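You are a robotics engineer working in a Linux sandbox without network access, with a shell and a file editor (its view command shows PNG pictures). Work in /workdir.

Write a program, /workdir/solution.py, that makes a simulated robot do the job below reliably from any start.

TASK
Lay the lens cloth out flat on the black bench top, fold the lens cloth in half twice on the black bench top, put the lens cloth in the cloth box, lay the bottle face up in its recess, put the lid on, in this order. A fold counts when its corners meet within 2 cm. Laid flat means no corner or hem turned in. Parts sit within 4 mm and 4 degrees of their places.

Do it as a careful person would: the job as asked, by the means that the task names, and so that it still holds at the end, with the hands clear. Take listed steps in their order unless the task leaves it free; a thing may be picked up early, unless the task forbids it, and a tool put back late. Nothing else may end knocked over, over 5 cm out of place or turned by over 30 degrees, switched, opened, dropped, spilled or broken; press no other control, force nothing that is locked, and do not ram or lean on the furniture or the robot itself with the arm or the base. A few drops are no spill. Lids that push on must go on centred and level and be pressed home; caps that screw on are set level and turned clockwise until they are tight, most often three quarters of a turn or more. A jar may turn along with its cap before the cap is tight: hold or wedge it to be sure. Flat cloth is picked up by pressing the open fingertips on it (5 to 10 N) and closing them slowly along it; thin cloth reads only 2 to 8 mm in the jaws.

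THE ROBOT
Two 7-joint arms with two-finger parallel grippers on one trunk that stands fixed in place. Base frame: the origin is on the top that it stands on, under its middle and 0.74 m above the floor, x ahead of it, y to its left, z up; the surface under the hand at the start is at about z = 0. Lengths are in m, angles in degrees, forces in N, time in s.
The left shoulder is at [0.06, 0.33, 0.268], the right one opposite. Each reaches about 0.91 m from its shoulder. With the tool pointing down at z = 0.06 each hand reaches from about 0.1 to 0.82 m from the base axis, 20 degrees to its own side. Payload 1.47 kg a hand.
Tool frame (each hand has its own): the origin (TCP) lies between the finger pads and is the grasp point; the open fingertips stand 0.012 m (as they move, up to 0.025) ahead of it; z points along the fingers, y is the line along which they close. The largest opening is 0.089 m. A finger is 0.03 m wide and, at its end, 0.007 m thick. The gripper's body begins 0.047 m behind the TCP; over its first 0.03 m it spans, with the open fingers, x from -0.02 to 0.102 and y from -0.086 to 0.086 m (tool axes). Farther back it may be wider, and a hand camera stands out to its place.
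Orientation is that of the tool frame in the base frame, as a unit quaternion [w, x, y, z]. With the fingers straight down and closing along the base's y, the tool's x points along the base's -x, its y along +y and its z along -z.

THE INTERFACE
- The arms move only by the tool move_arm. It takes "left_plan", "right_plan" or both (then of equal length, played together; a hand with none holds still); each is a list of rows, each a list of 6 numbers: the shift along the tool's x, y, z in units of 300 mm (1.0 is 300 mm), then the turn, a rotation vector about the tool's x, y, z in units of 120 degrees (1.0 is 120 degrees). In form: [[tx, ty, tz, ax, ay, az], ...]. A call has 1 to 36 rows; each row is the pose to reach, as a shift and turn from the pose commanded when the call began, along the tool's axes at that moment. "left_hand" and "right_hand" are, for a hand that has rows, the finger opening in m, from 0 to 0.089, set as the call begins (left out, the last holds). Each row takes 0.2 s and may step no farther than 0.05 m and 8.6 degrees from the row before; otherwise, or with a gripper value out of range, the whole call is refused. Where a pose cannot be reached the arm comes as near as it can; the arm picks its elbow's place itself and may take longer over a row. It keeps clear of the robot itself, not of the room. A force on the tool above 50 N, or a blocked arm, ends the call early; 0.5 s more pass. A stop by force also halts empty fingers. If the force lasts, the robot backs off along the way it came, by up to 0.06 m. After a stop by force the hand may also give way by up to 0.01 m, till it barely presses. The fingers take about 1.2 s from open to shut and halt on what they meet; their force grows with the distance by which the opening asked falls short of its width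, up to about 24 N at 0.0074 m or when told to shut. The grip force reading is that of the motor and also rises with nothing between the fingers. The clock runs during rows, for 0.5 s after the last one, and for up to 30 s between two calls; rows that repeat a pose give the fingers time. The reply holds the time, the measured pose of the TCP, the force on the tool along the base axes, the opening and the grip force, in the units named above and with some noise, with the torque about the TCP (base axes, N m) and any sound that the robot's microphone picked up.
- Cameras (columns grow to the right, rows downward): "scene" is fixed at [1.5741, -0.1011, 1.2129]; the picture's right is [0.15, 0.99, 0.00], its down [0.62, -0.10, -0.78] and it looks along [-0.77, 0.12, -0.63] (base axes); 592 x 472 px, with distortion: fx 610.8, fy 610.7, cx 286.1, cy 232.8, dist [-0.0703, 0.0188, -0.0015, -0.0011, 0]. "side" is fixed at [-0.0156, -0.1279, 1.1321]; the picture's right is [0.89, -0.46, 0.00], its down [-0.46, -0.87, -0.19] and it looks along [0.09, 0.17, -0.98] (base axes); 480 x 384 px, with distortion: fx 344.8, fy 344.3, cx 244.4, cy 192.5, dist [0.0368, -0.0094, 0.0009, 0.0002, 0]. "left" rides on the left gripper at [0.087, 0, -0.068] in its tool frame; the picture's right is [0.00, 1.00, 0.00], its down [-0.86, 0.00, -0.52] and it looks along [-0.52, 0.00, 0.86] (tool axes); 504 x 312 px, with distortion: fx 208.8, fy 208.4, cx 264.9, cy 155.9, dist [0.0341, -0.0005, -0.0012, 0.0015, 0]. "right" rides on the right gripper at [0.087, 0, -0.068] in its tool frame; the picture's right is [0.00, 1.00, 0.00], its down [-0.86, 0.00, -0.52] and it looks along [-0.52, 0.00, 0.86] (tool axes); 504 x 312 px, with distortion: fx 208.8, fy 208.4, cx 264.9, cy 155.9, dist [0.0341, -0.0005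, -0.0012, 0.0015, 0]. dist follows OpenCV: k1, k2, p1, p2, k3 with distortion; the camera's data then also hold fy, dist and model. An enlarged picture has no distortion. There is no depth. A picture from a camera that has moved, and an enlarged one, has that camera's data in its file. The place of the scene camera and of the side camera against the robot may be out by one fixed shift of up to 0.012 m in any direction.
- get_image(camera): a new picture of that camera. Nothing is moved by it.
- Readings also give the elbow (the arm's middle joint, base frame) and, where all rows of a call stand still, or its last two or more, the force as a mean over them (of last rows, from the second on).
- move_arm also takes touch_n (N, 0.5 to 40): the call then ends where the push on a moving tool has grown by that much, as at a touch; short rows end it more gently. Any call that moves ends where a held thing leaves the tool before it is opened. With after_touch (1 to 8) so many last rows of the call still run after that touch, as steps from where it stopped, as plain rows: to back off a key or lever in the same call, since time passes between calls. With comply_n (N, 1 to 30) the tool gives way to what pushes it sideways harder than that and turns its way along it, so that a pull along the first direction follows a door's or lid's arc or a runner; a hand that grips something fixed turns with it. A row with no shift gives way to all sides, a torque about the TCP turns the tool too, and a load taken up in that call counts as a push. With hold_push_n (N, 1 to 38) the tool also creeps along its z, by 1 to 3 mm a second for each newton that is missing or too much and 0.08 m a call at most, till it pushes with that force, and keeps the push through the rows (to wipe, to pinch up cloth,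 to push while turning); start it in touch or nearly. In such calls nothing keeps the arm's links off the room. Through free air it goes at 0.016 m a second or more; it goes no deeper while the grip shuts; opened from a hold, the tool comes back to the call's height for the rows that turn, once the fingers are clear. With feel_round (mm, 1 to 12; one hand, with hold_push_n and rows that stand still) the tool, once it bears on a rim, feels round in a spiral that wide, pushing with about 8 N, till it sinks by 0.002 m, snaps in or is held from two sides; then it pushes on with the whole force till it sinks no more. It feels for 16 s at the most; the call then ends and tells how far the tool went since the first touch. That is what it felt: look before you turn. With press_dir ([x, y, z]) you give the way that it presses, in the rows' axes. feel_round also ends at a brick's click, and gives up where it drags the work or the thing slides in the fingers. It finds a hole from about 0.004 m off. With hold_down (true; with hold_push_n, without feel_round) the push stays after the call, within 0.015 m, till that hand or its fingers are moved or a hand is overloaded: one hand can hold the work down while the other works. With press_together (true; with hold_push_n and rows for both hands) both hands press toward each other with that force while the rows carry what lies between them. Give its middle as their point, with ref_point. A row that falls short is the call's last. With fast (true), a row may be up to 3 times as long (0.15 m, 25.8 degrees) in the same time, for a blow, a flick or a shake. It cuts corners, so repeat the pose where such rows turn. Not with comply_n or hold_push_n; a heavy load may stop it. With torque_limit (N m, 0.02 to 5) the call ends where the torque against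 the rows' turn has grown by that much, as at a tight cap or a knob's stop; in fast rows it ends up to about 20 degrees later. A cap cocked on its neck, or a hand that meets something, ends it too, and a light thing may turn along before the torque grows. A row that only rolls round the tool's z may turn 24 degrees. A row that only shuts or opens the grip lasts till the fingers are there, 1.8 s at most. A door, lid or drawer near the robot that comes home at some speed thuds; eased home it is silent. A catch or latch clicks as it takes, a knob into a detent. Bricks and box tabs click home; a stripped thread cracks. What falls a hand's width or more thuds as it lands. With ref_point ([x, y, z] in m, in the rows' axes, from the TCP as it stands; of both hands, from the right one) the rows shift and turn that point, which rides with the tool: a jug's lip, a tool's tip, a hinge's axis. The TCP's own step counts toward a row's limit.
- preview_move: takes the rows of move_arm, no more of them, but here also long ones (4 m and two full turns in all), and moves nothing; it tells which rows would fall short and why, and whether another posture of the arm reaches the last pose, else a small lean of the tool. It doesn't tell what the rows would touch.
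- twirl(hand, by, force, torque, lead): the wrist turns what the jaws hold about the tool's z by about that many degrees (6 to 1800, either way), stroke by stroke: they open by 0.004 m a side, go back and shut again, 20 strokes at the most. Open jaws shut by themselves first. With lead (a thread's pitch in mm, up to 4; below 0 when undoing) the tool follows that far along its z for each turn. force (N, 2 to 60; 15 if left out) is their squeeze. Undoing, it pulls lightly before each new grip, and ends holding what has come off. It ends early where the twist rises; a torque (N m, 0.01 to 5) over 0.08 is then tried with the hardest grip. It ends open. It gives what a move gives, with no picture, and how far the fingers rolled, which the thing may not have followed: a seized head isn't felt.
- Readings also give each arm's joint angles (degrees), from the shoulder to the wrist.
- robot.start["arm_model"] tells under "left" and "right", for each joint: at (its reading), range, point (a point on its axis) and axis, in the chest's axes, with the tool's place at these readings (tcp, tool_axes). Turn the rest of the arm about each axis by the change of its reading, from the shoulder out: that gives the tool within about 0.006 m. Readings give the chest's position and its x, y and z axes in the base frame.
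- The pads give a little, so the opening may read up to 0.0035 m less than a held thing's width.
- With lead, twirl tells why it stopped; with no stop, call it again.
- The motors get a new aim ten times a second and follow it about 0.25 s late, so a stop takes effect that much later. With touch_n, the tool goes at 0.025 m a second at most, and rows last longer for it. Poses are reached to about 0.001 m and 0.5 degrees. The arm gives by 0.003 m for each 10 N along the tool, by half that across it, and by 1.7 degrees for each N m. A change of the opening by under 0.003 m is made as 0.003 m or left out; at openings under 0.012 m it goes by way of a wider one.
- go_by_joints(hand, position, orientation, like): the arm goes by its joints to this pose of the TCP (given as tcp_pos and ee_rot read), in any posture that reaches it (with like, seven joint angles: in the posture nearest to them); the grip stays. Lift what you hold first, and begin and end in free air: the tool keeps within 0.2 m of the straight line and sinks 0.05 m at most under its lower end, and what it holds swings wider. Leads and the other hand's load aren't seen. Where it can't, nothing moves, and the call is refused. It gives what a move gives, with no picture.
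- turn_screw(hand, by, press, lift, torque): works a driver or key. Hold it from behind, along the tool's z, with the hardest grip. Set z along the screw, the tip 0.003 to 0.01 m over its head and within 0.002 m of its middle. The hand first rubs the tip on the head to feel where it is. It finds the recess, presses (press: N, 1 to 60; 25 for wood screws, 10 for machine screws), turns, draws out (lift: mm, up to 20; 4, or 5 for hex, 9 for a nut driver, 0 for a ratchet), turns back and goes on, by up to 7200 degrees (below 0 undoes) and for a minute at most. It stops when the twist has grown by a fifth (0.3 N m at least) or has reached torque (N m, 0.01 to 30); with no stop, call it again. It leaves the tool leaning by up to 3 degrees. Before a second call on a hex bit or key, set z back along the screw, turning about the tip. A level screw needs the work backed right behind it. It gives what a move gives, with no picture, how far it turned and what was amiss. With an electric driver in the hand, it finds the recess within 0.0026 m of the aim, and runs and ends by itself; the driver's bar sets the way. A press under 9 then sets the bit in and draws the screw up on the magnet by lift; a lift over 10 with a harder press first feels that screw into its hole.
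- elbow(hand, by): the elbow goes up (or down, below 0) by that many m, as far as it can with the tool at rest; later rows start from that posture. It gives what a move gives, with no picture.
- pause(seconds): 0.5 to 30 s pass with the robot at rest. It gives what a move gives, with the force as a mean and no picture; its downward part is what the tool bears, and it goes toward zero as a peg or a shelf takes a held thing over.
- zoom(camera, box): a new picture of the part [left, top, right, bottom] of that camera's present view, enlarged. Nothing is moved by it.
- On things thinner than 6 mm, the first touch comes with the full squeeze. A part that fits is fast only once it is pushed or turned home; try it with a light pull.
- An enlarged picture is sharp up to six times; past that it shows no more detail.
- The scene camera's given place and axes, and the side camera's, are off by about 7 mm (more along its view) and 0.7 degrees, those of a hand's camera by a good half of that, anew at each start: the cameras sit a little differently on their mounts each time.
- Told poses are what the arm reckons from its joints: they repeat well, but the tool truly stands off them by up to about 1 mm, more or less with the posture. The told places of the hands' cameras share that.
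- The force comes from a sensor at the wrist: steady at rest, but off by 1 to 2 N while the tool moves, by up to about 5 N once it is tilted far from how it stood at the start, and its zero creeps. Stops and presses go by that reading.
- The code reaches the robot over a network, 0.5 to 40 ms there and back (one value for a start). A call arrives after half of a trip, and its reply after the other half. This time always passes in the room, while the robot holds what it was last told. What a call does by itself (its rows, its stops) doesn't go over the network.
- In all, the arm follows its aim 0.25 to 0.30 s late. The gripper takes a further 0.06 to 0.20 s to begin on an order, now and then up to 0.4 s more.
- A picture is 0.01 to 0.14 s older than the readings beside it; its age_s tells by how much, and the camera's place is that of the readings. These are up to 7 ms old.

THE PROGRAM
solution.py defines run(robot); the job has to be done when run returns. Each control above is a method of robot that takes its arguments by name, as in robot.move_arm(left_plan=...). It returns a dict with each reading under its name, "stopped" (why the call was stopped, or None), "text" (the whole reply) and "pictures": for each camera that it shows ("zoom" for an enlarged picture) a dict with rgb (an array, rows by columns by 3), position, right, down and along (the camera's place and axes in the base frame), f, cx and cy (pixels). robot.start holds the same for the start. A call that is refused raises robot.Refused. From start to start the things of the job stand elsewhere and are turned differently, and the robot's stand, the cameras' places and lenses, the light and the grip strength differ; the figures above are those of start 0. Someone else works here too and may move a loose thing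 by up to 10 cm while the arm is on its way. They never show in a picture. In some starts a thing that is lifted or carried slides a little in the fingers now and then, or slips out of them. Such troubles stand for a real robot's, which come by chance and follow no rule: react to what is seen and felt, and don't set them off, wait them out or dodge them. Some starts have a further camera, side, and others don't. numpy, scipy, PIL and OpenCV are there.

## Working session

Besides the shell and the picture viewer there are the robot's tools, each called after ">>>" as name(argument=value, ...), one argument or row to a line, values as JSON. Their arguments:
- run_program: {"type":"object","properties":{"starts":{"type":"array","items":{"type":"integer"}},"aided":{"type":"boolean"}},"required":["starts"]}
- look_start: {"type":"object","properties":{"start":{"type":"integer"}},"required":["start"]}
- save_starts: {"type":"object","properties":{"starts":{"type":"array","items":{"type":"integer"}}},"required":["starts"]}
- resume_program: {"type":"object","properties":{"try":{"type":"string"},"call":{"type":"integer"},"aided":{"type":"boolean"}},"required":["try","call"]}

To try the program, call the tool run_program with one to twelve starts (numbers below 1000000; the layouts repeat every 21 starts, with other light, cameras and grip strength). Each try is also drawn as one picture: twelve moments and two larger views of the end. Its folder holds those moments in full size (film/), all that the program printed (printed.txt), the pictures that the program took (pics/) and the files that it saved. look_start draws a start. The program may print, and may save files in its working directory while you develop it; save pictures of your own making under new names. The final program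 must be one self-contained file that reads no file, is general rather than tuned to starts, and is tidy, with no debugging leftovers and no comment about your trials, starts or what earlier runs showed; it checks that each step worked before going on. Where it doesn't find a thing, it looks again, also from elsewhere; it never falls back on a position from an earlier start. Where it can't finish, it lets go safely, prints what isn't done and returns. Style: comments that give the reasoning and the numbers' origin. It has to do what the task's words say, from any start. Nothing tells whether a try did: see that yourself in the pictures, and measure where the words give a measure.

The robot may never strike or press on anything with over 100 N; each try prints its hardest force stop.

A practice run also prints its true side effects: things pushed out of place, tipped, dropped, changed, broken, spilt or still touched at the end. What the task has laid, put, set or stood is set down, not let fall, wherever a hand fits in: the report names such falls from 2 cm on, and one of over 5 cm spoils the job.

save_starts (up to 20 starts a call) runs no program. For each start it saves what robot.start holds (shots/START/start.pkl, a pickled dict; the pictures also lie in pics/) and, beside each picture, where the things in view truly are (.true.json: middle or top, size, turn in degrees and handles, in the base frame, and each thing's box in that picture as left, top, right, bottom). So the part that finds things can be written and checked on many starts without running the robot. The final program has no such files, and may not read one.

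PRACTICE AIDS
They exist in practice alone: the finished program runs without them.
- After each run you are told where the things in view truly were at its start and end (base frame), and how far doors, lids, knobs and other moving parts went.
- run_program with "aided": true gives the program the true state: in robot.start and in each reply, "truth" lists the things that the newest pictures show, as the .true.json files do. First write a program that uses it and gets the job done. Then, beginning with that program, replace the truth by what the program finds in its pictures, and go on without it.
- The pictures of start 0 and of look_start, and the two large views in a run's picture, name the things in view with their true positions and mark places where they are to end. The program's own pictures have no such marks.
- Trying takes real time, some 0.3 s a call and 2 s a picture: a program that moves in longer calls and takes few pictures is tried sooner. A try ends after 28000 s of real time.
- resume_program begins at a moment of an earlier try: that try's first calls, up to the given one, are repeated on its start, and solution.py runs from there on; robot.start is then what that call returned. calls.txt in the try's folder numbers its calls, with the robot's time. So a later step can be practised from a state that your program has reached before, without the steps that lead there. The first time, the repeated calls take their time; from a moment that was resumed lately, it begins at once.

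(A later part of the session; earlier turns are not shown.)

```bash
cd /workdir && cat src/60_job.py
```

```text
# ---------------------------------------------------------------------- job
EMPTY = 0.001      # shut jaws read less than this only with nothing between them

OUT = 0.07         # the cloth is laid down so far ahead of its place, and then drawn back over the bench's edge

# How far inside a tip the fingers close, and from what opening. A small bite gets a single
# layer most often, a larger one holds more surely.
BITES = ((0.016, 0.04), (0.022, 0.05), (0.025, 0.07), (0.035, 0.06))
# A pinch leaves a crease. One at the very tip makes that curl, whereas a larger flap sinks flat by its weight.
DEEP_BITES = ((0.047, 0.04), (0.047, 0.06))


class Job:
    def __init__(self, robot):
        self.arms = Arms(robot)
        self.eyes = Eyes(self.arms)
        self.porter = Porter(self.arms, self.eyes)
        self.things = self.arms.things
        self.place = None
        self.surprises = 0
        self.last_spread = None

    # ------------------------------------------------------------ getting ready
    def survey(self):
        arms, eyes = self.arms, self.eyes
        for hand, thing in (("left", BOX), ("right", LID)):
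            self.park()
            self.things[thing] = eyes.calibrate(hand, thing, eyes.find(hand, thing).frame)
        self.porter.locate(BOTTLE, "right")

    @property
    def lane(self):
        """The y along which the folded cloth lies: there both hands can clamp it at the bench's edge."""
        return min(-0.06, self.place[1] + 0.02)

    def make_room(self):
        """Chooses the place for the flat cloth, and moves the bottle and the lid out of its way."""
        # That place is at the bench's front edge, clear of the box, and as nearly between the
        # shoulders as that allows, because both hands must work close to them.
        box_edge = corners_of(self.things[BOX], *BOX.size[:2])[:, 1].min()
        self.place = np.array([BENCH_FRONT - CLOTH / 2 - 0.01, min(0.0, box_edge - CLOTH / 2 - 0.04)])
        left, right = self.place[1] + CLOTH / 2 + 0.07, min(self.place[1] - CLOTH / 2 - 0.07, self.lane - 0.17)
        zone = (np.array([self.place[0] + 0.02, (left + right) / 2, 0]), (CLOTH + 0.11, left - right))
        lid_aside = np.array([0.385, right - LID.width / 2 - 0.01, 0])
        lid_goes = apart(self.things[LID], LID.size, *zone) < -0.005
        taken = [zone] + [(lid_aside, np.add(LID.size, 0.02))] * int(lid_goes)

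        def clear(frame, gap=0.0):
            return all(apart(frame, BOTTLE.size, *area) > gap for area in taken)

        bottle = self.things[BOTTLE]
        if not clear(bottle):
            # The room that is left lies round the right column; the bench ends 0.955 right of the box.
            arm = self.arms.arm["right"]
            spots = [np.r_[arm.shoulder[:2] + radius * towards(heading), heading + askew] for radius in (0.16, 0.19, 0.22)
                     for heading in range(-90, 91, 10) for askew in (0, bottle[2] - arm.heading(bottle))]
            spots = [spot for spot in spots if spot[1] > self.things[BOX][1] - 0.88 and clear(spot, 0.01)
                     and apart(spot, BOTTLE.size, self.things[LID], LID.size) > 0.01]
            self.porter.shift(BOTTLE, sorted(spots, key=lambda spot: dist(spot[:2], bottle[:2])), clear)
        if lid_goes:
            self.porter.shift(LID, [lid_aside], lambda frame: apart(frame, LID.size, *zone) > -0.005)

    def take_stock(self):
        """Someone has moved something: measures all things anew, and clears the cloth's place again."""
        self.surprises += 1
        for hand, thing in (("right", LID), ("right", BOTTLE), ("left", BOX)):
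            self.porter.locate(thing, hand)
        self.make_room()

    # ------------------------------------------------------------ handling cloth
    def holds(self, *hands):
        return self.arms.rehearsing or all(EMPTY < self.arms.opening(h) < 0.012 for h in hands)

    def see_cloth(self, xy=None, height=0.44):
        """The outline of the whole cloth, seen from above."""
        looks = [("right", self.place if xy is None else xy)] + [(h, np.array(place)) for h in HANDS for place in SEARCH[h][:2]]
        for hand, place in looks:
            try:
                for _ in range(4):
                    self.arms.park(other(hand))
                    view = self.eyes.look(hand, place, height, 0.26, 0)
                    if self.surprises < 2 and not self.porter.accounts_for(view):
                        self.take_stock()
                        continue
                    outline = Outline(view)
                    if outline.true.mean() > 0.97 or dist(outline.middle, place) < 0.03:
                        if outline.share < 0.08:  # half of what the tightest heap covers
                            raise Trouble("that yellow patch is too small")
                        return outline
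                    place = outline.middle
            except Trouble as trouble:
                print(f"looking for the cloth: {trouble}")
        raise Trouble("the cloth is not to be seen")

    def _closing_yaw(self, hand, xy, inward):
        """Closing along inward, with the cloth towards the other hand's side if the wrist allows."""
        yaw = inward + 90 * SIDE[hand]
        return yaw if abs(wrap(yaw - self.arms.arm[hand].heading(xy))) < 125 else yaw + 180

    def pinch(self, spots, opening):
        """Presses the open fingertips on the cloth ({hand: (xy, yaw)}), closes them slowly, and lifts
        a little. Returns whether all hands hold."""
        arms = self.arms
        poses = {h: arms.grasp_pose(h, xy, yaw) for h, (xy, yaw) in spots.items()}
        hands = list(poses)
        arms.move({h: [raised(q, 0.09), raised(q, 0.04)] for h, q in poses.items()}, grip=opening)
        arms.move({h: raised(q, 0.02) for h, q in poses.items()}, exact=True, touch_n=4)
        arms.grip(hands, opening, rest=2, hold_push_n=8)
        for narrower in (0.03, 0.014, 0.0):
            self._squeeze(hands, narrower, hold_push_n=8)
        # A finger that drags on the bare bench spends part of the squeeze; a second try gets it all.
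        weak = [h for h in hands if arms.now[h + "_grip_force"] < 12 and self.holds(h)]
        if weak:
            self._squeeze(weak, 0.009)
            self._squeeze(weak, 0.0)
        try:
            arms.rise(hands, 0.05)
        except Slip:
            return False
        return self.holds(*hands)

    def _squeeze(self, hands, opening, **options):
        try:
            self.arms.grip(hands, opening, **options)
        except Slip:  # cloth that bunches up between the fingers is taken for a loss
            self.arms.grip(hands, opening, **options)

    def take(self, hand, tip, bites=BITES):
        """Pinches the cloth at that tip. Returns the tip as it was last seen."""
        for bite, opening in bites:
            yaw = self._closing_yaw(hand, tip.xy, tip.inward)
            view = self.eyes.look(hand, tip.xy, 0.21, 0.09, yaw)
            if not self.arms.rehearsing:
                closer = Outline(view).farthest(tip.inward + 180, tip.xy)
                if dist(closer.xy, tip.xy) > 0.041:
                    raise Trouble("the cloth has moved")
                tip = closer if abs(wrap(closer.inward - tip.inward)) < 25 else closer._replace(inward=tip.inward)
            xy = tip.xy + bite * towards(tip.inward)
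            if self.pinch({hand: (xy, self._closing_yaw(hand, xy, tip.inward))}, opening):
                return tip
            self.let_go(hand)
        raise Trouble("the cloth could not be pinched")

    def let_go(self, *hands):
        self.arms.grip(hands, 0.04)
        self.arms.rise(hands, 0.12, fast=True)

    def wipe_off(self, ways):
        """Lets go and strokes the pinched fold out, each hand along its bearing."""
        arms = self.arms
        arms.grip(list(ways), 0.03)
        strokes = {}
        for h in ways:
            stroke = [arms.arm[h].eased(shifted(arms.at(h), t * towards(ways[h]))) for t in np.linspace(0, 0.035, 4)]
            strokes[h] = [raised(q, touch_height(q, 0.03) + 0.003) for q in stroke]
        arms.move(strokes)
        arms.rise(list(ways), 0.12, fast=True)

    def stretch(self, pair, first, last):
        """Parts the hands (pair(half span) gives their poses) until the cloth pulls, which it does all at
        once. Returns half the span at which it was last slack."""
        arms = self.arms
        forces = []
        for half in np.arange(first, last, 0.005):
            poses = pair(half)
            arms.move(poses, rest=2)
            if arms.rehearsing:
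                continue
            between = unit(poses["left"][:3] - poses["right"][:3])
            forces.append(np.subtract(arms.now["right_mean force"], arms.now["left_mean force"]) @ between / 2)
            if forces[-1] - forces[0] > 0.9:
                break
        if not self.holds(*HANDS):
            raise Slip("the cloth has slipped")
        return half - 0.005

    # ------------------------------------------------------------ laying it flat
    def pinchable(self, hand, xy):
        """Whether that hand can get its fingers down there, clear of the other things."""
        if xy[0] > BENCH_FRONT or self.arms.arm[other(hand)].radius(xy) < COLUMN_BERTH:
            return False
        if any(outside(xy[None], frame, *thing.size[:2])[0] < 0.03 for thing, frame in self.things.items()):
            return False
        return 0.17 < self.arms.arm[hand].radius(xy) < 0.70 and np.hypot(*xy) > 0.14

    def fetch(self, outline):
        """If the cloth lies in its compartment of the box, the left hand lifts it out. Returns whether it did."""
        arms, box = self.arms, self.things[BOX]
        spots = [box[:2] + (COMPARTMENT + along) * towards(box[2]) + across * towards(box[2] + 90)
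                 for along, across in product((0, -0.05, 0.05), repeat=2)]
        depths = [cv2.pointPolygonTest(outline.points.astype(np.float32), tuple(spot), True) for spot in spots]
        if max(depths) < 0.01:
            return False
        spot = spots[np.argmax(np.minimum(depths, 0.03))]
        arms.park("right")
        arms.hop("left", pose(spot, 0.14, box[2]))
        with arms.working_on(BOX):
            if not self.pinch({"left": (spot, box[2])}, 0.04):
                self.let_go("left")
                raise Slip("the cloth could not be pinched")
            arms.rise(["left"], 0.38, step=0.02)
        return True

    def first_hold(self, outline, preferred):
        """Takes the cloth by its most outstanding tip. Returns the hand that has it."""
        choices = [(dist(tip.xy, outline.middle) - 0.001 * tip.angle - 0.1 * abs(self.arms.arm[h].radius(tip.xy) - 0.4)
                    + 0.05 * (h == preferred), h, tip)
                   for tip in outline.tips(170) for h in HANDS if self.pinchable(h, tip.xy + 0.02 * towards(tip.inward))]
        for _, hand, tip in sorted(choices, key=lambda choice: -choice[0]):
            try:
                self.arms.park(other(hand))
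                self.take(hand, tip)
                return hand
            except Trouble as trouble:
                print(f"taking the cloth: {trouble}")
                self.recover()
        raise Trouble("no tip of the cloth is in reach")

    def drape(self, hand, top=0.47):
        """Lets the cloth hang from the hand at that height and trails it down on the bench, so that
        what hung lowest, which is a corner, becomes its tail."""
        arms, y, side = self.arms, self.place[1], SIDE[hand]
        way = [pose((0.37, y + side * (out - 1.3 * (0.47 - top))), z) for out, z in ((0.08, 0.32), (0.24, 0.17), (0.34, 0.095))]
        way.insert(0, pose((0.37, y - side * 0.14), top))
        here = arms.at(hand)
        arms.move({hand: [raised(here, max(here[2], 0.12)), raised(way[0], max(here[2], 0.25))]})
        arms.move({hand: way[0]}, step=0.016, rest=3)  # slowly, or it leaves the bench swinging
        arms.move({hand: way[1:]})
        if not self.holds(hand):
            raise Slip("the cloth has slipped")

    def unfurl(self, outline):
        """From any state to one with a free hem. One hand gets a corner, the other a point on a hem near
        the opposite corner. The cloth hangs folded along the line between them; as that misses the
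        diagonal, the larger part juts out with two neighbouring corners when it is laid down.
        Returns where the first hand's corner lies."""
        arms = self.arms
        keeper = "right" if self.place[1] > -0.04 else "left"  # it will end the farther from its column
        fetched = self.fetch(outline)
        hand = "left" if fetched else self.first_hold(outline, other(keeper))
        for trails in range(6):
            self.drape(hand, 0.35 if fetched and not trails else 0.47)  # still folded, it hangs less low
            outline = Outline(self.eyes.look(other(hand), np.array([0.36, self.place[1] - SIDE[hand] * 0.03]), 0.38, 0.25, 0))
            tail = int(np.argmax(np.linalg.norm(outline.points - arms.at(hand)[:2], axis=1)))
            axis = outline.points[tail] - arms.at(hand)[:2]
            length = np.linalg.norm(axis)
            print("trail", hand, round(length, 3))
            # only from a corner does the cloth trail much longer than a hem
            if hand == keeper and length > (0.35 if trails < 2 else 0.27):
                break
            self.let_go(hand)
            arms.park(hand)
            hand = other(hand)
            # A short trail is still bundled up. With both fingers well on it, the pinch gets its top layer only.
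            self.take(hand, outline.tip(tail), BITES if length > 0.2 else BITES[::-1])
        else:
            raise Trouble("the cloth stays bundled up")
        beside = (tail + np.r_[-80:-55, 55:80]) % len(outline.points)
        sideways = np.abs((outline.points[beside] - outline.points[tail]) @ left_of(unit(axis)))
        self.take(other(hand), outline.tip(beside[np.argmax(sideways)]), bites=BITES[1:])
        apex = 35 * SIDE[hand]
        middle = self.place - [0.055, 0.03 * (hand == "left")]

        def pair(half, ahead=0.22, z=0.32):
            return {h: pose(middle + ahead * towards(apex) + half * towards(apex + 90 * SIDE[h]), z, apex) for h in HANDS}

        arms.move({h: [raised(arms.at(h), 0.14), pair(0.13)[h]] for h in HANDS})
        half = self.stretch(pair, 0.13, 0.21)
        print("diagonal", round(2 * half, 3))
        arms.move({h: [pair(half, ahead, z)[h] for ahead, z in ((0.25, 0.29), (0.19, 0.24), (0.02, 0.07), (0, 0.04))] for h in HANDS})
        self.let_go(*HANDS)
        return arms.at(hand)[:2]

    def hems(self, tips, flaws, nearly_flat):
        """The hems to lift the cloth by, the best first, each as ({hand: corner}, (way, quarter turns)). The cloth keeps the
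        same face up, or the pinched corners would be left turned over: so it is laid towards the robot
        (way -1) or away from it (way 1) as it lies beyond the hem or before it. The corners that end at
        the front pass over the bench's edge, which cures most flaws."""
< truncated lines 279-283 >
...right.xy) < 0.335 and abs(ahead) < 115
                    and all(self.pinchable(h, tip.xy + 0.02 * towards(tip.inward)) for h, tip in corners.items())):
                continue
            cramped = sum(max(0, 0.2 - self.arms.arm[h].radius(tip.xy)) for h, tip in corners.items())
            held = flaws[i] + flaws[k]
            free = sum(flaws) - held
            for way, left_over in {1: 0.2 * held + 0.7 * free, -1: 8 + held + 0.1 * free}.items():
                askew = [abs(wrap(tip.inward - ahead + SIDE[h] * (90 + 45 * way))) for h, tip in corners.items()]
                if max(askew) < 34:
                    kind = way, round(ahead / 90)
                    cost = (left_over if nearly_flat else held) + 0.3 * sum(askew) + 0.03 * abs(ahead) + 200 * cramped
                    choices.append((cost + 25 * (kind == self.last_spread), corners, kind))  # what has just failed comes late
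        return [choice[1:] for choice in sorted(choices, key=lambda choice: choice[0])]

    def spread(self, corners, way):
        """Lifts the cloth by two corners so that it hangs open, and lays it down."""
        arms = self.arms
        # Deep bites need a corner that lies plain, and the bench's edge to stroke their flaps out.
        bites = {h: DEEP_BITES if way == 1 and abs(tip.angle - 90) < 20 else BITES for h, tip in corners.items()}
        inset = {h: (bites[h][0][0] - BITES[0][0]) / np.sqrt(2) for h in HANDS}
        yaws = {}
        self.park()
        for hand in sorted(HANDS, key=lambda h: corners[h].xy[0]):
            inward = self.take(hand, corners[hand], bites[hand]).inward
            yaws[hand] = arms.at(hand)[3] + wrap(-SIDE[hand] * (90 + 45 * way) - inward)
        x, y = self.place

        def pair(half, ahead=0.05, z=0.345):
            # Close to the shoulders the wrists lean forward, side by side. A hand that has bitten
            # deeper keeps lower while the cloth hangs, and farther back once it lies.
            lean, hanging = np.clip((0.06 - ahead) * 700 * z, 0, 42), np.clip((z - 0.06) / 0.24, 0, 1)
            return {h: pose((x + ahead - inset[h] * (1 - hanging), y + (half - inset[h]) * SIDE[h]),
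                            z - inset[h] * hanging, yaws[h], (lean, 0)) for h in HANDS}

        def go(*stops, **options):
            arms.move({h: [pair(half, *stop)[h] for stop in stops] for h in HANDS}, **options)

        # the hem swings round its middle, so that the hands keep their distance
        half = 0.115 + min(inset.values()) / 2
        askew = wrap(bearing(arms.at("left")[:2] - arms.at("right")[:2]) - 90)
        halfway = {h: (raised(arms.at(h), 0.09) + pair(half, 0.04, 0.2)[h]) / 2 for h in HANDS}
        middle = (halfway["left"][:2] + halfway["right"][:2]) / 2
        arms.move({h: [raised(arms.at(h), 0.09), np.r_[middle + (0.13 - inset[h]) * towards(askew / 2 + 90 * SIDE[h]), halfway[h][2:]],
                       pair(half, 0.04, 0.2)[h], pair(half)[h]] for h in HANDS})
        half = self.stretch(pair, half, 0.155)
        if way == 1:
            # The lower hem touches down at the square's other side. From there the hands come down at
            # 45 degrees, so the cloth is laid without sliding; then they draw it taut and let its corners
            # drop beyond the edge, provided that enough of it trails behind to keep it on the bench.
            go((-0.175, 0.335), step=0.025, rest=4)
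            go((-0.15, 0.305), (0.095, 0.058), step=0.035)
            if arms.rehearsing or any(Outline(self.eyes.snap(h)).points[:, 0].min() < x - 0.1 for h in HANDS):
                go((0.115 + OUT, 0.052), (0.125 + OUT, 0.03), step=0.035)
            else:
                go((0.11, 0.034))
            return self.let_go(*HANDS)
        # The cloth is let down before the bench and drawn up over its edge.
        go((0.215, 0.345), step=0.025, rest=3)
        go((0.215, 0.13), (0.15, 0.07), (-0.02, 0.045), (OUT - 0.125, 0.032), step=0.03)
        outward = {h: 135 * SIDE[h] for h in HANDS}
        if arms.can(self.wipe_off, outward):
            self.wipe_off(outward)
        else:
            self.let_go(*HANDS)

    def press(self, hand, q, opening, force):
        """Sets the fingertips on the cloth at q and presses. The last millimetres go slowly, as the bench is hard."""
        arms, z = self.arms, touch_height(q, opening)
        if dist(arms.at(hand)[:2], q[:2]) > 0.05:
            arms.hop(hand, arms.arm[hand].eased(raised(q, 0.12)))
        if arms.at(hand)[2] > z + 0.02:
            arms.move({hand: [raised(q, 0.06), raised(q, z + 0.02)]}, grip=opening, rest=3)
            arms.move({hand: raised(q, z + 0.005)}, exact=True, touch_n=2)
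        arms.move({hand: raised(q, z - 0.005)}, exact=True, step=0.0015, touch_n=2)
        arms.grip([hand], opening, rest=1, hold_push_n=force)

    def slide(self, hand, q, opening, by):
        """Draws the cloth over the bench, under fingertips that press on it at q."""
        self.press(hand, q, opening, 4)
        self.arms.move({hand: shifted(self.arms.at(hand), by)}, step=0.008, exact=True, hold_push_n=4)
        self.arms.rise([hand], 0.12)

    def upright(self, hand, xy, inward):
        """A pose at xy in which the flat ends of both fingers bear on the cloth, one behind the other along inward."""
        q = self.arms.grasp_pose(hand, xy, self._closing_yaw(hand, xy, inward))
        if np.hypot(*q[4:]) > 5:
            raise Trouble("a leaning hand would rumple the corner")
        return q

    def tease(self, hand, tip, by):
        """Flattens a ridge behind a corner: the edge of the shut fingers pins the tip and draws it out by that much."""
        outward = towards(tip.inward + 180)
        self.slide(hand, self.upright(hand, tip.xy + 0.002 * outward, tip.inward), 0.0, by * outward)

    def knead(self, hand, corner, inward, depth):
        """Flattens a tip that curls up. The cloth keeps a sharp crease until it is creased the other way: so the
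        outer finger strokes the tip down and pins it, and the fingers raise a ridge at that depth and smooth it out."""
        arms = self.arms
        q = self.upright(hand, corner + depth * towards(inward), inward)
        hover = raised(q, touch_height(q, 0.04) + 0.005)
        behind = shifted(hover, 0.06 * towards(inward))  # clear of a tip that has flipped right over
        arms.hop(hand, raised(behind, 0.12))
        arms.move({hand: [raised(behind, 0.045), behind]}, grip=0.04, rest=1)
        arms.move({hand: hover}, exact=True, step=0.012)
        self.press(hand, q, 0.04, 5)
        for opening in (0.012, 0.046):
            self._squeeze([hand], opening, hold_push_n=5)
        arms.rise([hand], 0.12)

    def withdraw(self, hand):
        """Opens the hand where it is, draws it back along its fingers and parks it."""
        arms = self.arms
        if arms.opening(hand) < 0.02:
            arms.grip([hand], 0.03)
        if arms.at(hand)[2] < 0.09:
            back = arms.at(hand) + np.r_[arms.frame(hand)[1].apply([0, 0, -0.045]), 0, 0, 0]
            column = arms.arm[other(hand)]
            back = shifted(back, max(COLUMN_BERTH + 0.02 - column.radius(back), 0) * towards(column.heading(back)))
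            arms.move({hand: [back, raised(back, 0.12)]}, step=0.02)
        arms.park(hand)

    def recover(self):
        """Clears the hands away. Cloth that hangs from them stays with one hand, which lays it on the bench."""
        bearers = [h for h in HANDS if self.holds(h) and self.arms.at(h)[2] > 0.07][:1]
        steps = [(self.withdraw, h) for h in HANDS if h not in bearers]
        steps += [(step, h) for h in bearers for step in (self.drape, self.withdraw)]
        for step, hand in steps + [(self.withdraw, h) for h in HANDS]:  # one hand may have been in the other's way
            try:
                step(hand)
            except Trouble as trouble:
                print(f"clearing the {hand} hand: {trouble}")

    def park(self):
        try:
            self.arms.park("right", "left")
        except Trouble:
            self.arms.park("left", "right")

    def by_either_hand(self, hands, action, *args):
        """Does the action with the first of these hands that is free to. Returns whether one was."""
        for hand in hands:
            self.arms.park(other(hand))
            if self.arms.can(action, hand, *args):
                try:
                    action(hand, *args)
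                    return True
                except Barred:
                    self.withdraw(hand)
        return False

    def inspect(self, outline, corner, inward):
        """The true tip at that corner of the outline, and its height. From over the cloth's middle a raised tip
        seems farther out than it is; a close view from another side shows by how much."""
        yaw = self._closing_yaw("right", corner, inward)
        try:
            outlines = outline, Outline(self.eyes.look("right", corner, 0.21, 0.08, yaw, yaw + 180))
        except Barred:
            outlines = outline, outline
        tips = [o.farthest(inward + 180, corner).xy for o in outlines]
        slants = [(tip - o.eye[:2]) / o.eye[2] for tip, o in zip(tips, outlines)]
        base = slants[0] - slants[1]
        height = max(0, (tips[0] - tips[1]) @ base / max(base @ base, 0.1))
        return Tip(tips[1] - height * slants[1], inward, 90), height

    def tend(self, outline, fit, tries):
        """Looks closely at each corner, and mends the first that needs it, though not more than twice by the same
        means. Returns None if it has touched one, else the corners' flaws (1 is as much as a fold can bear)."""
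        flaws = []
        for corner in fit.corners:
            inward, which = bearing(fit.frame[:2] - corner), tuple(corner > fit.frame[:2])
            self.arms.park("left")
            tip, height = self.inspect(outline, corner, inward)
            short = (tip.xy - corner) @ towards(inward)
            print("corner", corner, round(short * 1000), round(height * 1000))
            flaws.append(max(short / 0.011, height / 0.012))
            curled = height > 0.0065 or short > 0.02
            tries[which, curled] += flaws[-1] > 0.82
            if flaws[-1] > 0.82 and tries[which, curled] <= 2:
                depth = 0.026 if (short > 0.02) == (tries[which, curled] == 2) else 0.033  # a large flap is creased farther in
                mend = (self.knead, corner, inward, depth) if curled else (self.tease, tip, short - 0.001)
                if self.by_either_hand(HANDS[::-1], *mend):
                    return None
        return np.array(flaws)

    def draw(self, outline, by):
        """Draws the cloth that far over the bench, by the side that goes ahead, so that it stays flat.
        Returns whether a hand was free to."""
        offsets = outline.points - outline.middle
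        in_line = np.abs(offsets @ left_of(unit(by))) < 0.04
        lead = outline.middle + ((offsets[in_line] @ unit(by)).max() - 0.05) * unit(by)
        by = by + 0.008 * unit(by)  # what the cloth lags behind the fingers

        def pull(hand):
            end = self.arms.grasp_pose(hand, lead + by, bearing(by) + 180)
            self.slide(hand, shifted(end, -by), 0.07, by)

        return self.by_either_hand(HANDS[::1 if lead[1] < 0 else -1], pull)

    def bring_in(self, outline, fit, tries):
        """Draws the cloth back from the bench's edge or, if it lies open, to its place. Returns whether it did."""
        by = self.place - fit.frame[:2]
        if outline.points[:, 0].max() > BENCH_FRONT - 0.002:
            near = outline.points[np.abs(outline.points[:, 1] - outline.middle[1]) < 0.04, 0].min()
            back = np.clip(near - self.place[0] + CLOTH / 2, 0.012, 0.12)
            by = np.array([-back, np.clip(self.place[1] - outline.middle[1], -back / 3, back / 3)])
        elif outline.share < 0.88 or np.hypot(*by) < 0.025 + 0.015 * tries["draw"]:
            return False
        tries["draw"] += 1
        return tries["draw"] <= 4 and self.draw(outline, by)

    def lay_anew(self, outline, fit, flaws, sure):
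        """Spreads the cloth by its most promising hem. sure: where a true corner is known to lie, or None.
        Returns whether there was a hem."""
        nearly_flat = outline.share > 0.88
        if nearly_flat:
            tips = [Tip(outline.nearest(corner), bearing(fit.frame[:2] - corner), 90) for corner in fit.corners]
            flaws = 20 * np.clip(flaws - 0.7, 0, 2)
        else:
            tips = [tip for tip in outline.tips(130) if tip.angle > 30]
            known = [sure is not None and dist(tip.xy, sure) < 0.05 for tip in tips]
            flaws = [0 if certain else abs(tip.angle - 90) + 10 for tip, certain in zip(tips, known)]
            tips = [tip._replace(angle=45) if certain else tip for tip, certain in zip(tips, known)]  # it lies doubled
        self.park()
        for corners, kind in self.hems(tips, flaws, nearly_flat):
            if self.arms.can(self.spread, corners, kind[0]):
                print("way", *kind)
                self.last_spread = kind
                self.spread(corners, kind[0])
                return True
        return False

    def flatten(self):
        """Works until the cloth lies flat. Returns its frame."""
        sure, share_before, spreads, tries = None, 0.4, 0, Counter()
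        for _ in range(90):
            try:
                outline = self.see_cloth()
                fit = outline.fit(CLOTH, CLOTH)
                print(f"share {outline.share:.2f} stray {fit.stray:.3f} {(fit.gaps*1000).round()} {(fit.excess*1000).round()}")
                if self.bring_in(outline, fit, tries):
                    continue
                # A corner that is turned in by as little as 2 cm leaves a gap of 14 mm.
                flaws = fit.gaps / 0.011
                if fit.gaps.max() < 0.03 and max(fit.stray, *np.abs(fit.excess)) < 0.022:
                    flaws = self.tend(outline, fit, tries)
                    if flaws is None:
                        continue
                    # Each handling leaves creases of its own, so the demand eases a little with time.
                    if max(*flaws, fit.stray / 0.009, *np.abs(fit.excess) / 0.013) < min(1 + 0.04 * spreads, 1.3):
                        return fit.frame
                # Spreading goes on as long as it opens the cloth further, but not for ever.
                spreads += 1
                promising = sure is not None or (outline.share > min(0.75, share_before + 0.05) and spreads % 9 > 0)
                known, sure, share_before, tries = sure, None, outline.share, Counter()
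                if not (promising and self.lay_anew(outline, fit, flaws, known)):
                    sure, self.last_spread = self.unfurl(outline), None
            except Trouble as trouble:
                print(f"laying the cloth flat: {trouble}")
                self.recover()
        raise Trouble("the cloth would not lie flat")
```

```bash
cd /workdir && cat src/70_fold.py src/80_run.py; cat mk.sh; cat dev/full.py
```

```text
# ------------------------------------------------------------------ folding
HALF = CLOTH / 2
BOX_FLOOR = 0.004
OVERHANG = 0.032     # so much of the folded cloth juts over the bench's edge to be taken by its faces
ASKEW = 55           # the fingers come at a corner by so many degrees from the side: only so can they lie level
BITE = OVERHANG - 0.004
INSET = {"left": 0.016, "right": 0.025}  # how far from the cloth's side the fingertips reach in


def clamp_pose(hand, point, slope, yaw=0.0, opening=0.0):
    """The pose of a hand that holds a front corner of the cloth, which rises into the jaws by slope
    degrees. The point is that corner of the lower fingertip which lies deepest under the cloth."""
    side = SIDE[hand]
    upright = rotation(pose((0, 0), 0, side * (ASKEW - 90), 90 * towards(side * ASKEW)))
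    rot = Rot.from_euler("yz", [-slope, yaw], degrees=True) * upright
    length = TIPS_DOWN - 0.055 + np.sqrt(0.055 ** 2 - (opening / 2 - 0.0085) ** 2)  # the fingers swing on links
    return pose_of(point - rot.apply([-0.015, -side * opening / 2, length]), rot)


class Folder(Job):
    """A pinch from above gets the top layer only. So once the cloth is folded, it is slid over the
    bench's edge, and all layers are clamped there by their faces."""

    def at_edge(self, hand, y, stops, opening, **options):
        """Moves the lower fingertip through these stops (beyond the bench's edge, above its top)."""
        way = [clamp_pose(hand, np.array([BENCH_FRONT + out, y, z]), 10, 0, opening) for out, z in stops]
        if dist(self.arms.at(hand)[:3], way[0][:3]) > 0.12:
            self.arms.hop(hand, self.arms.arm[hand].eased(raised(way[0], 0.11)))
        self.arms.move({hand: way}, grip=opening, exact=True, **options)

    def shelf(self, y):
        """Sets the left hand's lower finger before the edge, so that the loose corners slide on to it and do not droop."""
        self.at_edge("left", y, [(0.02, 0.03)], 0.04, rest=3)
        self.at_edge("left", y, [(0.015, -0.005), (0.003, -0.005)], 0.04, step=0.02)

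    def scoop(self, hand, y):
        """Brings the lower finger up under the drooping edge of the cloth."""
        self.at_edge(hand, y, [(0.045, 0.02)], 0.07, rest=2)
        self.at_edge(hand, y, [(0.045, -0.04), (0.005, -0.04)], 0.07, step=0.025)
        self.at_edge(hand, y, [(0.005, -0.028), (0.012, -0.012), (0.012, 0.002), (0.004, 0.002)], 0.07, step=0.01)

    def clamp(self, hand, y, layers):
        """Closes the upper finger down on the lower one, in steps, so that the lower one stays put.
        If it misses a layer, the cloth is scooped up again."""
        for attempt in range(3):
            if attempt:
                self.at_edge(hand, y, [(0.004, 0.002)], 0.04)
                self.at_edge(hand, y, [(0.045, 0.002)], 0.04, step=0.015)
                self.scoop(hand, y)
            for opening in (0.055, 0.04, 0.03, 0.016, 0.0):
                if opening < self.arms.opening(hand) + 0.002:
                    self.at_edge(hand, y, [(0.004, 0.002)], opening, rest=1 if opening else 3)
            print("clamp", hand, self.arms.opening(hand))
            # each layer adds some 0.9 mm, give or take half of that; far more is a bunch
            if self.arms.rehearsing or 0.0004 + 0.0007 * layers < self.arms.opening(hand) < 0.008:
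                return
        raise Trouble("not all layers are in the fingers")

    def unclamp(self, hands, outward):
        arms = self.arms
        arms.grip(hands, 0.016)
        arms.move({h: [shifted(raised(arms.at(h), arms.at(h)[2] + up), out * outward) for out, up in ((0.035, 0.02), (0.035, 0.08))]
                   for h in hands}, step=0.015)

    def first_fold(self, frame):
        """Pinches both ends of the middle line and lifts it, so that the halves hang side by side with
        their hems level, and lays them down together."""
        arms = self.arms
        line = wrap(frame[2], 90)
        middle = frame[:2] + 0.003 * towards(line + 90)  # the half that comes to lie on top gains twice as much
        spots = {h: (middle + (HALF - 0.02) * SIDE[h] * towards(line), line) for h in HANDS}
        self.park()
        for h in ("right", "left"):
            arms.hop(h, raised(arms.grasp_pose(h, *spots[h]), 0.12))
        if not self.pinch(spots, 0.04):
            raise Slip("the cloth could not be pinched")
        half = dist(arms.at("left")[:2], arms.at("right")[:2]) / 2

        def pair(along, z):
            return {h: pose((BENCH_FRONT - 0.012 - HALF + half * SIDE[h], self.lane - along), z) for h in HANDS}

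        arms.rise(HANDS, HALF + 0.04, step=0.02)
        arms.move(pair(-HALF / 2 - 0.05, HALF + 0.03), step=0.02, rest=3)
        course = [(-HALF / 2 - 0.015, HALF - 0.01), (HALF / 2 - 0.075, 0.05), (HALF / 2 - 0.015, 0.034)]
        arms.move({h: [pair(along, z)[h] for along, z in course] for h in HANDS}, step=0.025)
        arms.grip(HANDS, 0.014)  # opened wider, the inner fingers would push the top layer along
        arms.move({h: [pair(HALF / 2 - 0.005, z)[h] for z in (0.06, 0.14)] for h in HANDS}, step=0.02)

    def second_fold(self, frame):
        """Clamps the front end, trails the cloth on to the bench so that its other end lies at the front,
        and lays the held end on that."""
        arms = self.arms
        hems, _, _, crease = corners_of(np.r_[frame[:2], wrap(frame[2], 180)], CLOTH, HALF)
        lane = hems[1] - HALF / 2
        self.park()
        self.shelf(hems[1] - INSET["left"])
        # pressed next to the crease, both layers move as one
        self.press("right", pose(crease + [-0.045, 0.042], 0), 0.06, 4)
        arms.move({"right": shifted(arms.at("right"), [BENCH_FRONT + OVERHANG - hems[0], 0])}, step=0.005, exact=True, hold_push_n=4)
        arms.rise(["right"], 0.12)
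        self.clamp("left", hems[1] - INSET["left"], 2)
        self.scoop("right", hems[1] - HALF + INSET["right"])
        self.clamp("right", hems[1] - HALF + INSET["right"], 2)

        def go(*stops, y=lane, yaw=0.0, **options):
            arms.move({h: [clamp_pose(h, np.r_[(x, y) + (HALF / 2 - INSET[h]) * towards(yaw + 90 * SIDE[h]), z], slope, yaw)
                           for x, z, slope in stops] for h in HANDS}, exact=True, **options)

        edge, hang = BENCH_FRONT, CLOTH - BITE
        go((edge - 0.005, 0.04, 35), (edge - 0.03, 0.1, 60), (edge - 0.05, 0.18, 80), (edge - 0.03, hang + 0.03, 90), step=0.025)
        go((edge + 0.02, hang + 0.02, 90), step=0.015, rest=2)
        go((edge + 0.02, hang - 0.02, 90), (edge - 0.10, 0.19, 90), (edge - 0.16, 0.17, 84), step=0.025)
        for back, slope in ((0.196, 80), (0.216, 77), (0.236, 74), (0.256, 70)):  # until the far end is on the bench
            go((edge - back, 0.16, slope), step=0.02, rest=1)
            points = Outline(self.eyes.snap("right", np.array([edge - 0.07, lane, 0]), 0.12)).points
            if points[:, 0].max() < edge - 0.002:
                break
        end = points[(np.abs(points[:, 1] - lane) < 0.055) & (points[:, 0] > points[:, 0].max() - 0.03)]
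        slope, x = np.polyfit(end[:, 1] - lane, end[:, 0], 1)
        sides = points[np.abs(points[:, 0] - x + 0.04) < 0.01, 1]
        y, yaw = (sides.min() + sides.max()) / 2, -np.degrees(np.arctan(slope))
        print("end", np.array([x, y, yaw, np.ptp(sides)]))
        # In the box the upper layers will fall back along the diagonal; they get half of that as a head start.
        go((x - 0.13, 0.125, 80), (x - 0.055, 0.05, 50), (x - BITE - 0.002, 0.02, 40), y=y + 0.007, yaw=yaw, step=0.02)
        self.unclamp(HANDS, towards(yaw))

    def stow(self, frame):
        """Clamps the four loose corners, so that the folded cloth hangs by its diagonal, and trails it into the box."""
        arms = self.arms
        box = self.porter.locate(BOX, "left").frame
        self.park()
        y = max(corners_of(frame, HALF, HALF), key=sum)[1]
        self.shelf(y - INSET["left"])
        # Folded twice it is stiff enough to be pushed by its back, which keeps the layers together.
        q = pose((frame[0] - HALF / 2 - 0.035, frame[1]), 0.04, 0)
        arms.hop("right", raised(q, 0.12))
        arms.move({"right": raised(q, 0.03)}, grip=0.08, rest=2)
        arms.move({"right": raised(q, 0.005)}, exact=True, touch_n=3)
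        q = raised(arms.at("right"), arms.at("right")[2] + 0.001)
        arms.move({"right": [q, np.r_[BENCH_FRONT + OVERHANG - HALF - 0.005, q[1:]]]}, step=0.008, exact=True)
        self.clamp("left", y - INSET["left"], 4)
        back = shifted(arms.at("right"), [-0.01, 0])
        arms.move({"right": [back, raised(back, 0.12)]})
        arms.park("right")
        corner, diagonal = np.array([BENCH_FRONT + OVERHANG, y]), HALF * np.sqrt(2)
        hang = diagonal - 0.03
        # the clamp is a little off the diagonal, so the trail is too
        middle, way = box[:2] + (COMPARTMENT + 0.007) * towards(box[2]) - 0.009 * towards(box[2] + 90), box[2] + 50

        def over(along, z, tilt=0.0):
            return tip_pose(middle + along * towards(way), z + BOX_FLOOR, way - 90, tilt * towards(way))

        arms.move({"left": [tip_pose(corner - back * towards(45), z, ASKEW - 90, tilt * towards(ASKEW))
                            for back, z, tilt in ((0.04, 0.04, 55), (0.09, 0.12, 20), (0.14, hang + 0.02, 0), (0.14, hang + 0.08, 0))]}, step=0.02)
        arms.move({"left": over(-0.06, hang + 0.08)}, step=0.02, rest=2)
        with arms.working_on(BOX):
            arms.move({"left": over(-0.115, hang + 0.015)}, step=0.015, rest=1)
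            arms.move({"left": [over(-0.10, hang - 0.01), over(0.03, 0.06, 15), over(diagonal / 2 - 0.037, 0.025, 20)]}, step=0.015)
            arms.grip(["left"], 0.016)
            arms.move({"left": [over(diagonal / 2 - 0.027, z, 20) for z in (0.06, 0.12)]}, step=0.015)

    def check_fold(self, outline, length, width):
        """The frame of a well folded cloth of that size. Layers that miss each other make the outline
        too large, and corners that are turned in leave a gap."""
        fit = outline.fit(length, width)
        print("fold", fit.frame, round(fit.stray, 4), (fit.gaps * 1000).round(), (fit.excess * 1000).round())
        if max(fit.stray, *fit.gaps, *fit.excess) > 0.0135 or fit.excess.min() < -0.026:
            raise Trouble("the fold is not neat")
        return fit.frame

    def see_fold(self, length):
        """The frame of the cloth, folded to that length, once all of it lies on the bench."""
        place = np.array([BENCH_FRONT - 0.015 - length / 2, self.lane])
        outline = self.see_cloth(place, 0.42)
        if outline.points[:, 0].max() > BENCH_FRONT + 0.002:
            self.draw(outline, np.array([min(place[0] - length / 2 - outline.points[:, 0].min(), -0.01), 0]))
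            outline = self.see_cloth(place, 0.42)
        frame = self.check_fold(outline, length, HALF)
        if abs(wrap(frame[2], 90 if length == HALF else 180)) > 10:
            raise Trouble("the fold does not face the bench's edge")
        return frame

    def from_fold(self, length, step):
        """Checks the fold and does the next step. A mishap at the edge mostly leaves the fold as it was."""
        for _ in range(3):
            frame = self.see_fold(length)
            try:
                return step(frame)
            except Trouble as trouble:
                print(f"taking up the folded cloth: {trouble}")
                self.recover()
        raise Trouble("the folded cloth could not be taken up")

    def see_stowed(self):
        box = self.porter.locate(BOX, "left").frame
        middle = box[:2] + COMPARTMENT * towards(box[2])
        frame = self.check_fold(Outline(self.eyes.look("left", middle, 0.36, 0.16, box[2]), BOX_FLOOR + 0.006), HALF, HALF)
        print("stowed", frame[:2] - middle)
        if dist(frame[:2], middle) > 0.03:
            raise Trouble("the cloth is not in its compartment")

    def pack_cloth(self):
        for _ in range(5):
            frame = self.flatten()
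            try:
                self.first_fold(frame)
                self.from_fold(CLOTH, self.second_fold)
                self.from_fold(HALF, self.stow)
                return self.see_stowed()
            except Trouble as trouble:
                print(f"folding the cloth: {trouble}")
                self.recover()
        raise Trouble("the cloth would not fold")

    def pack_bottle(self):
        self.porter.install(BOTTLE, self.place)
        del self.things[BOTTLE]

    def close_box(self):
        self.porter.install(LID, self.place - [0, 0.02])


def run(robot):
    job = Folder(robot)
    steps = [("finding the things", job.survey), ("making room", job.make_room),
             ("laying out, folding and packing the cloth", job.pack_cloth),
             ("packing the bottle", job.pack_bottle), ("putting the lid on", job.close_box)]
    for done, (_, step) in enumerate(steps):
        try:
            step()
        except (Trouble, Unsafe, robot.Refused) as trouble:
            print(f"Stopped, as {trouble}. Not done: {'; '.join(name for name, _ in steps[done:])}.")
            break
    with suppress(Unsafe):
        job.recover()
#!/bin/bash
cat src/*.py > solution.py
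[ -n "$1" ] && cat dev/devlog.py $1 >> solution.py
if [ -n "$2" ]; then python3 - >> solution.py <<P
import pickle,numpy as np
e,c,t=pickle.load(open('runs/$2/err.pkl','rb'))
f=lambda d:{k:np.array(v).tolist() for k,v in d.items()}
print('STATE=',(f(e),f(c),[np.array(x).tolist() for x in t]))
P
fi
python3 -c "import ast;ast.parse(open('solution.py').read())"
CAP=1500
def instrument(J):
    r=J.arms.robot
    watch(J,['unfurl','spread','tend','knead','tease','draw','take_stock','first_fold','second_fold','stow','pack_bottle','close_box'])
    f0=J.check_fold
    def chk(*a):
        if 'lens cloth' in r.truth:
            c=TC(r); D=np.linalg.norm(c[:,None]-c[None],axis=2)
            m=np.sort(D,axis=1)[:,1].max() if a[1]>0.2 else D.max()
            print('TRUE miss %.3f'%m); log(c)
        return f0(*a)
    J.check_fold=chk
def main(r):
    J=Folder(r); J.survey(); instrument(J)
    J.make_room(); save(J)
    J.pack_cloth(); J.pack_bottle(); J.close_box(); J.recover()
    print('DONE',r.n,r.t)
```

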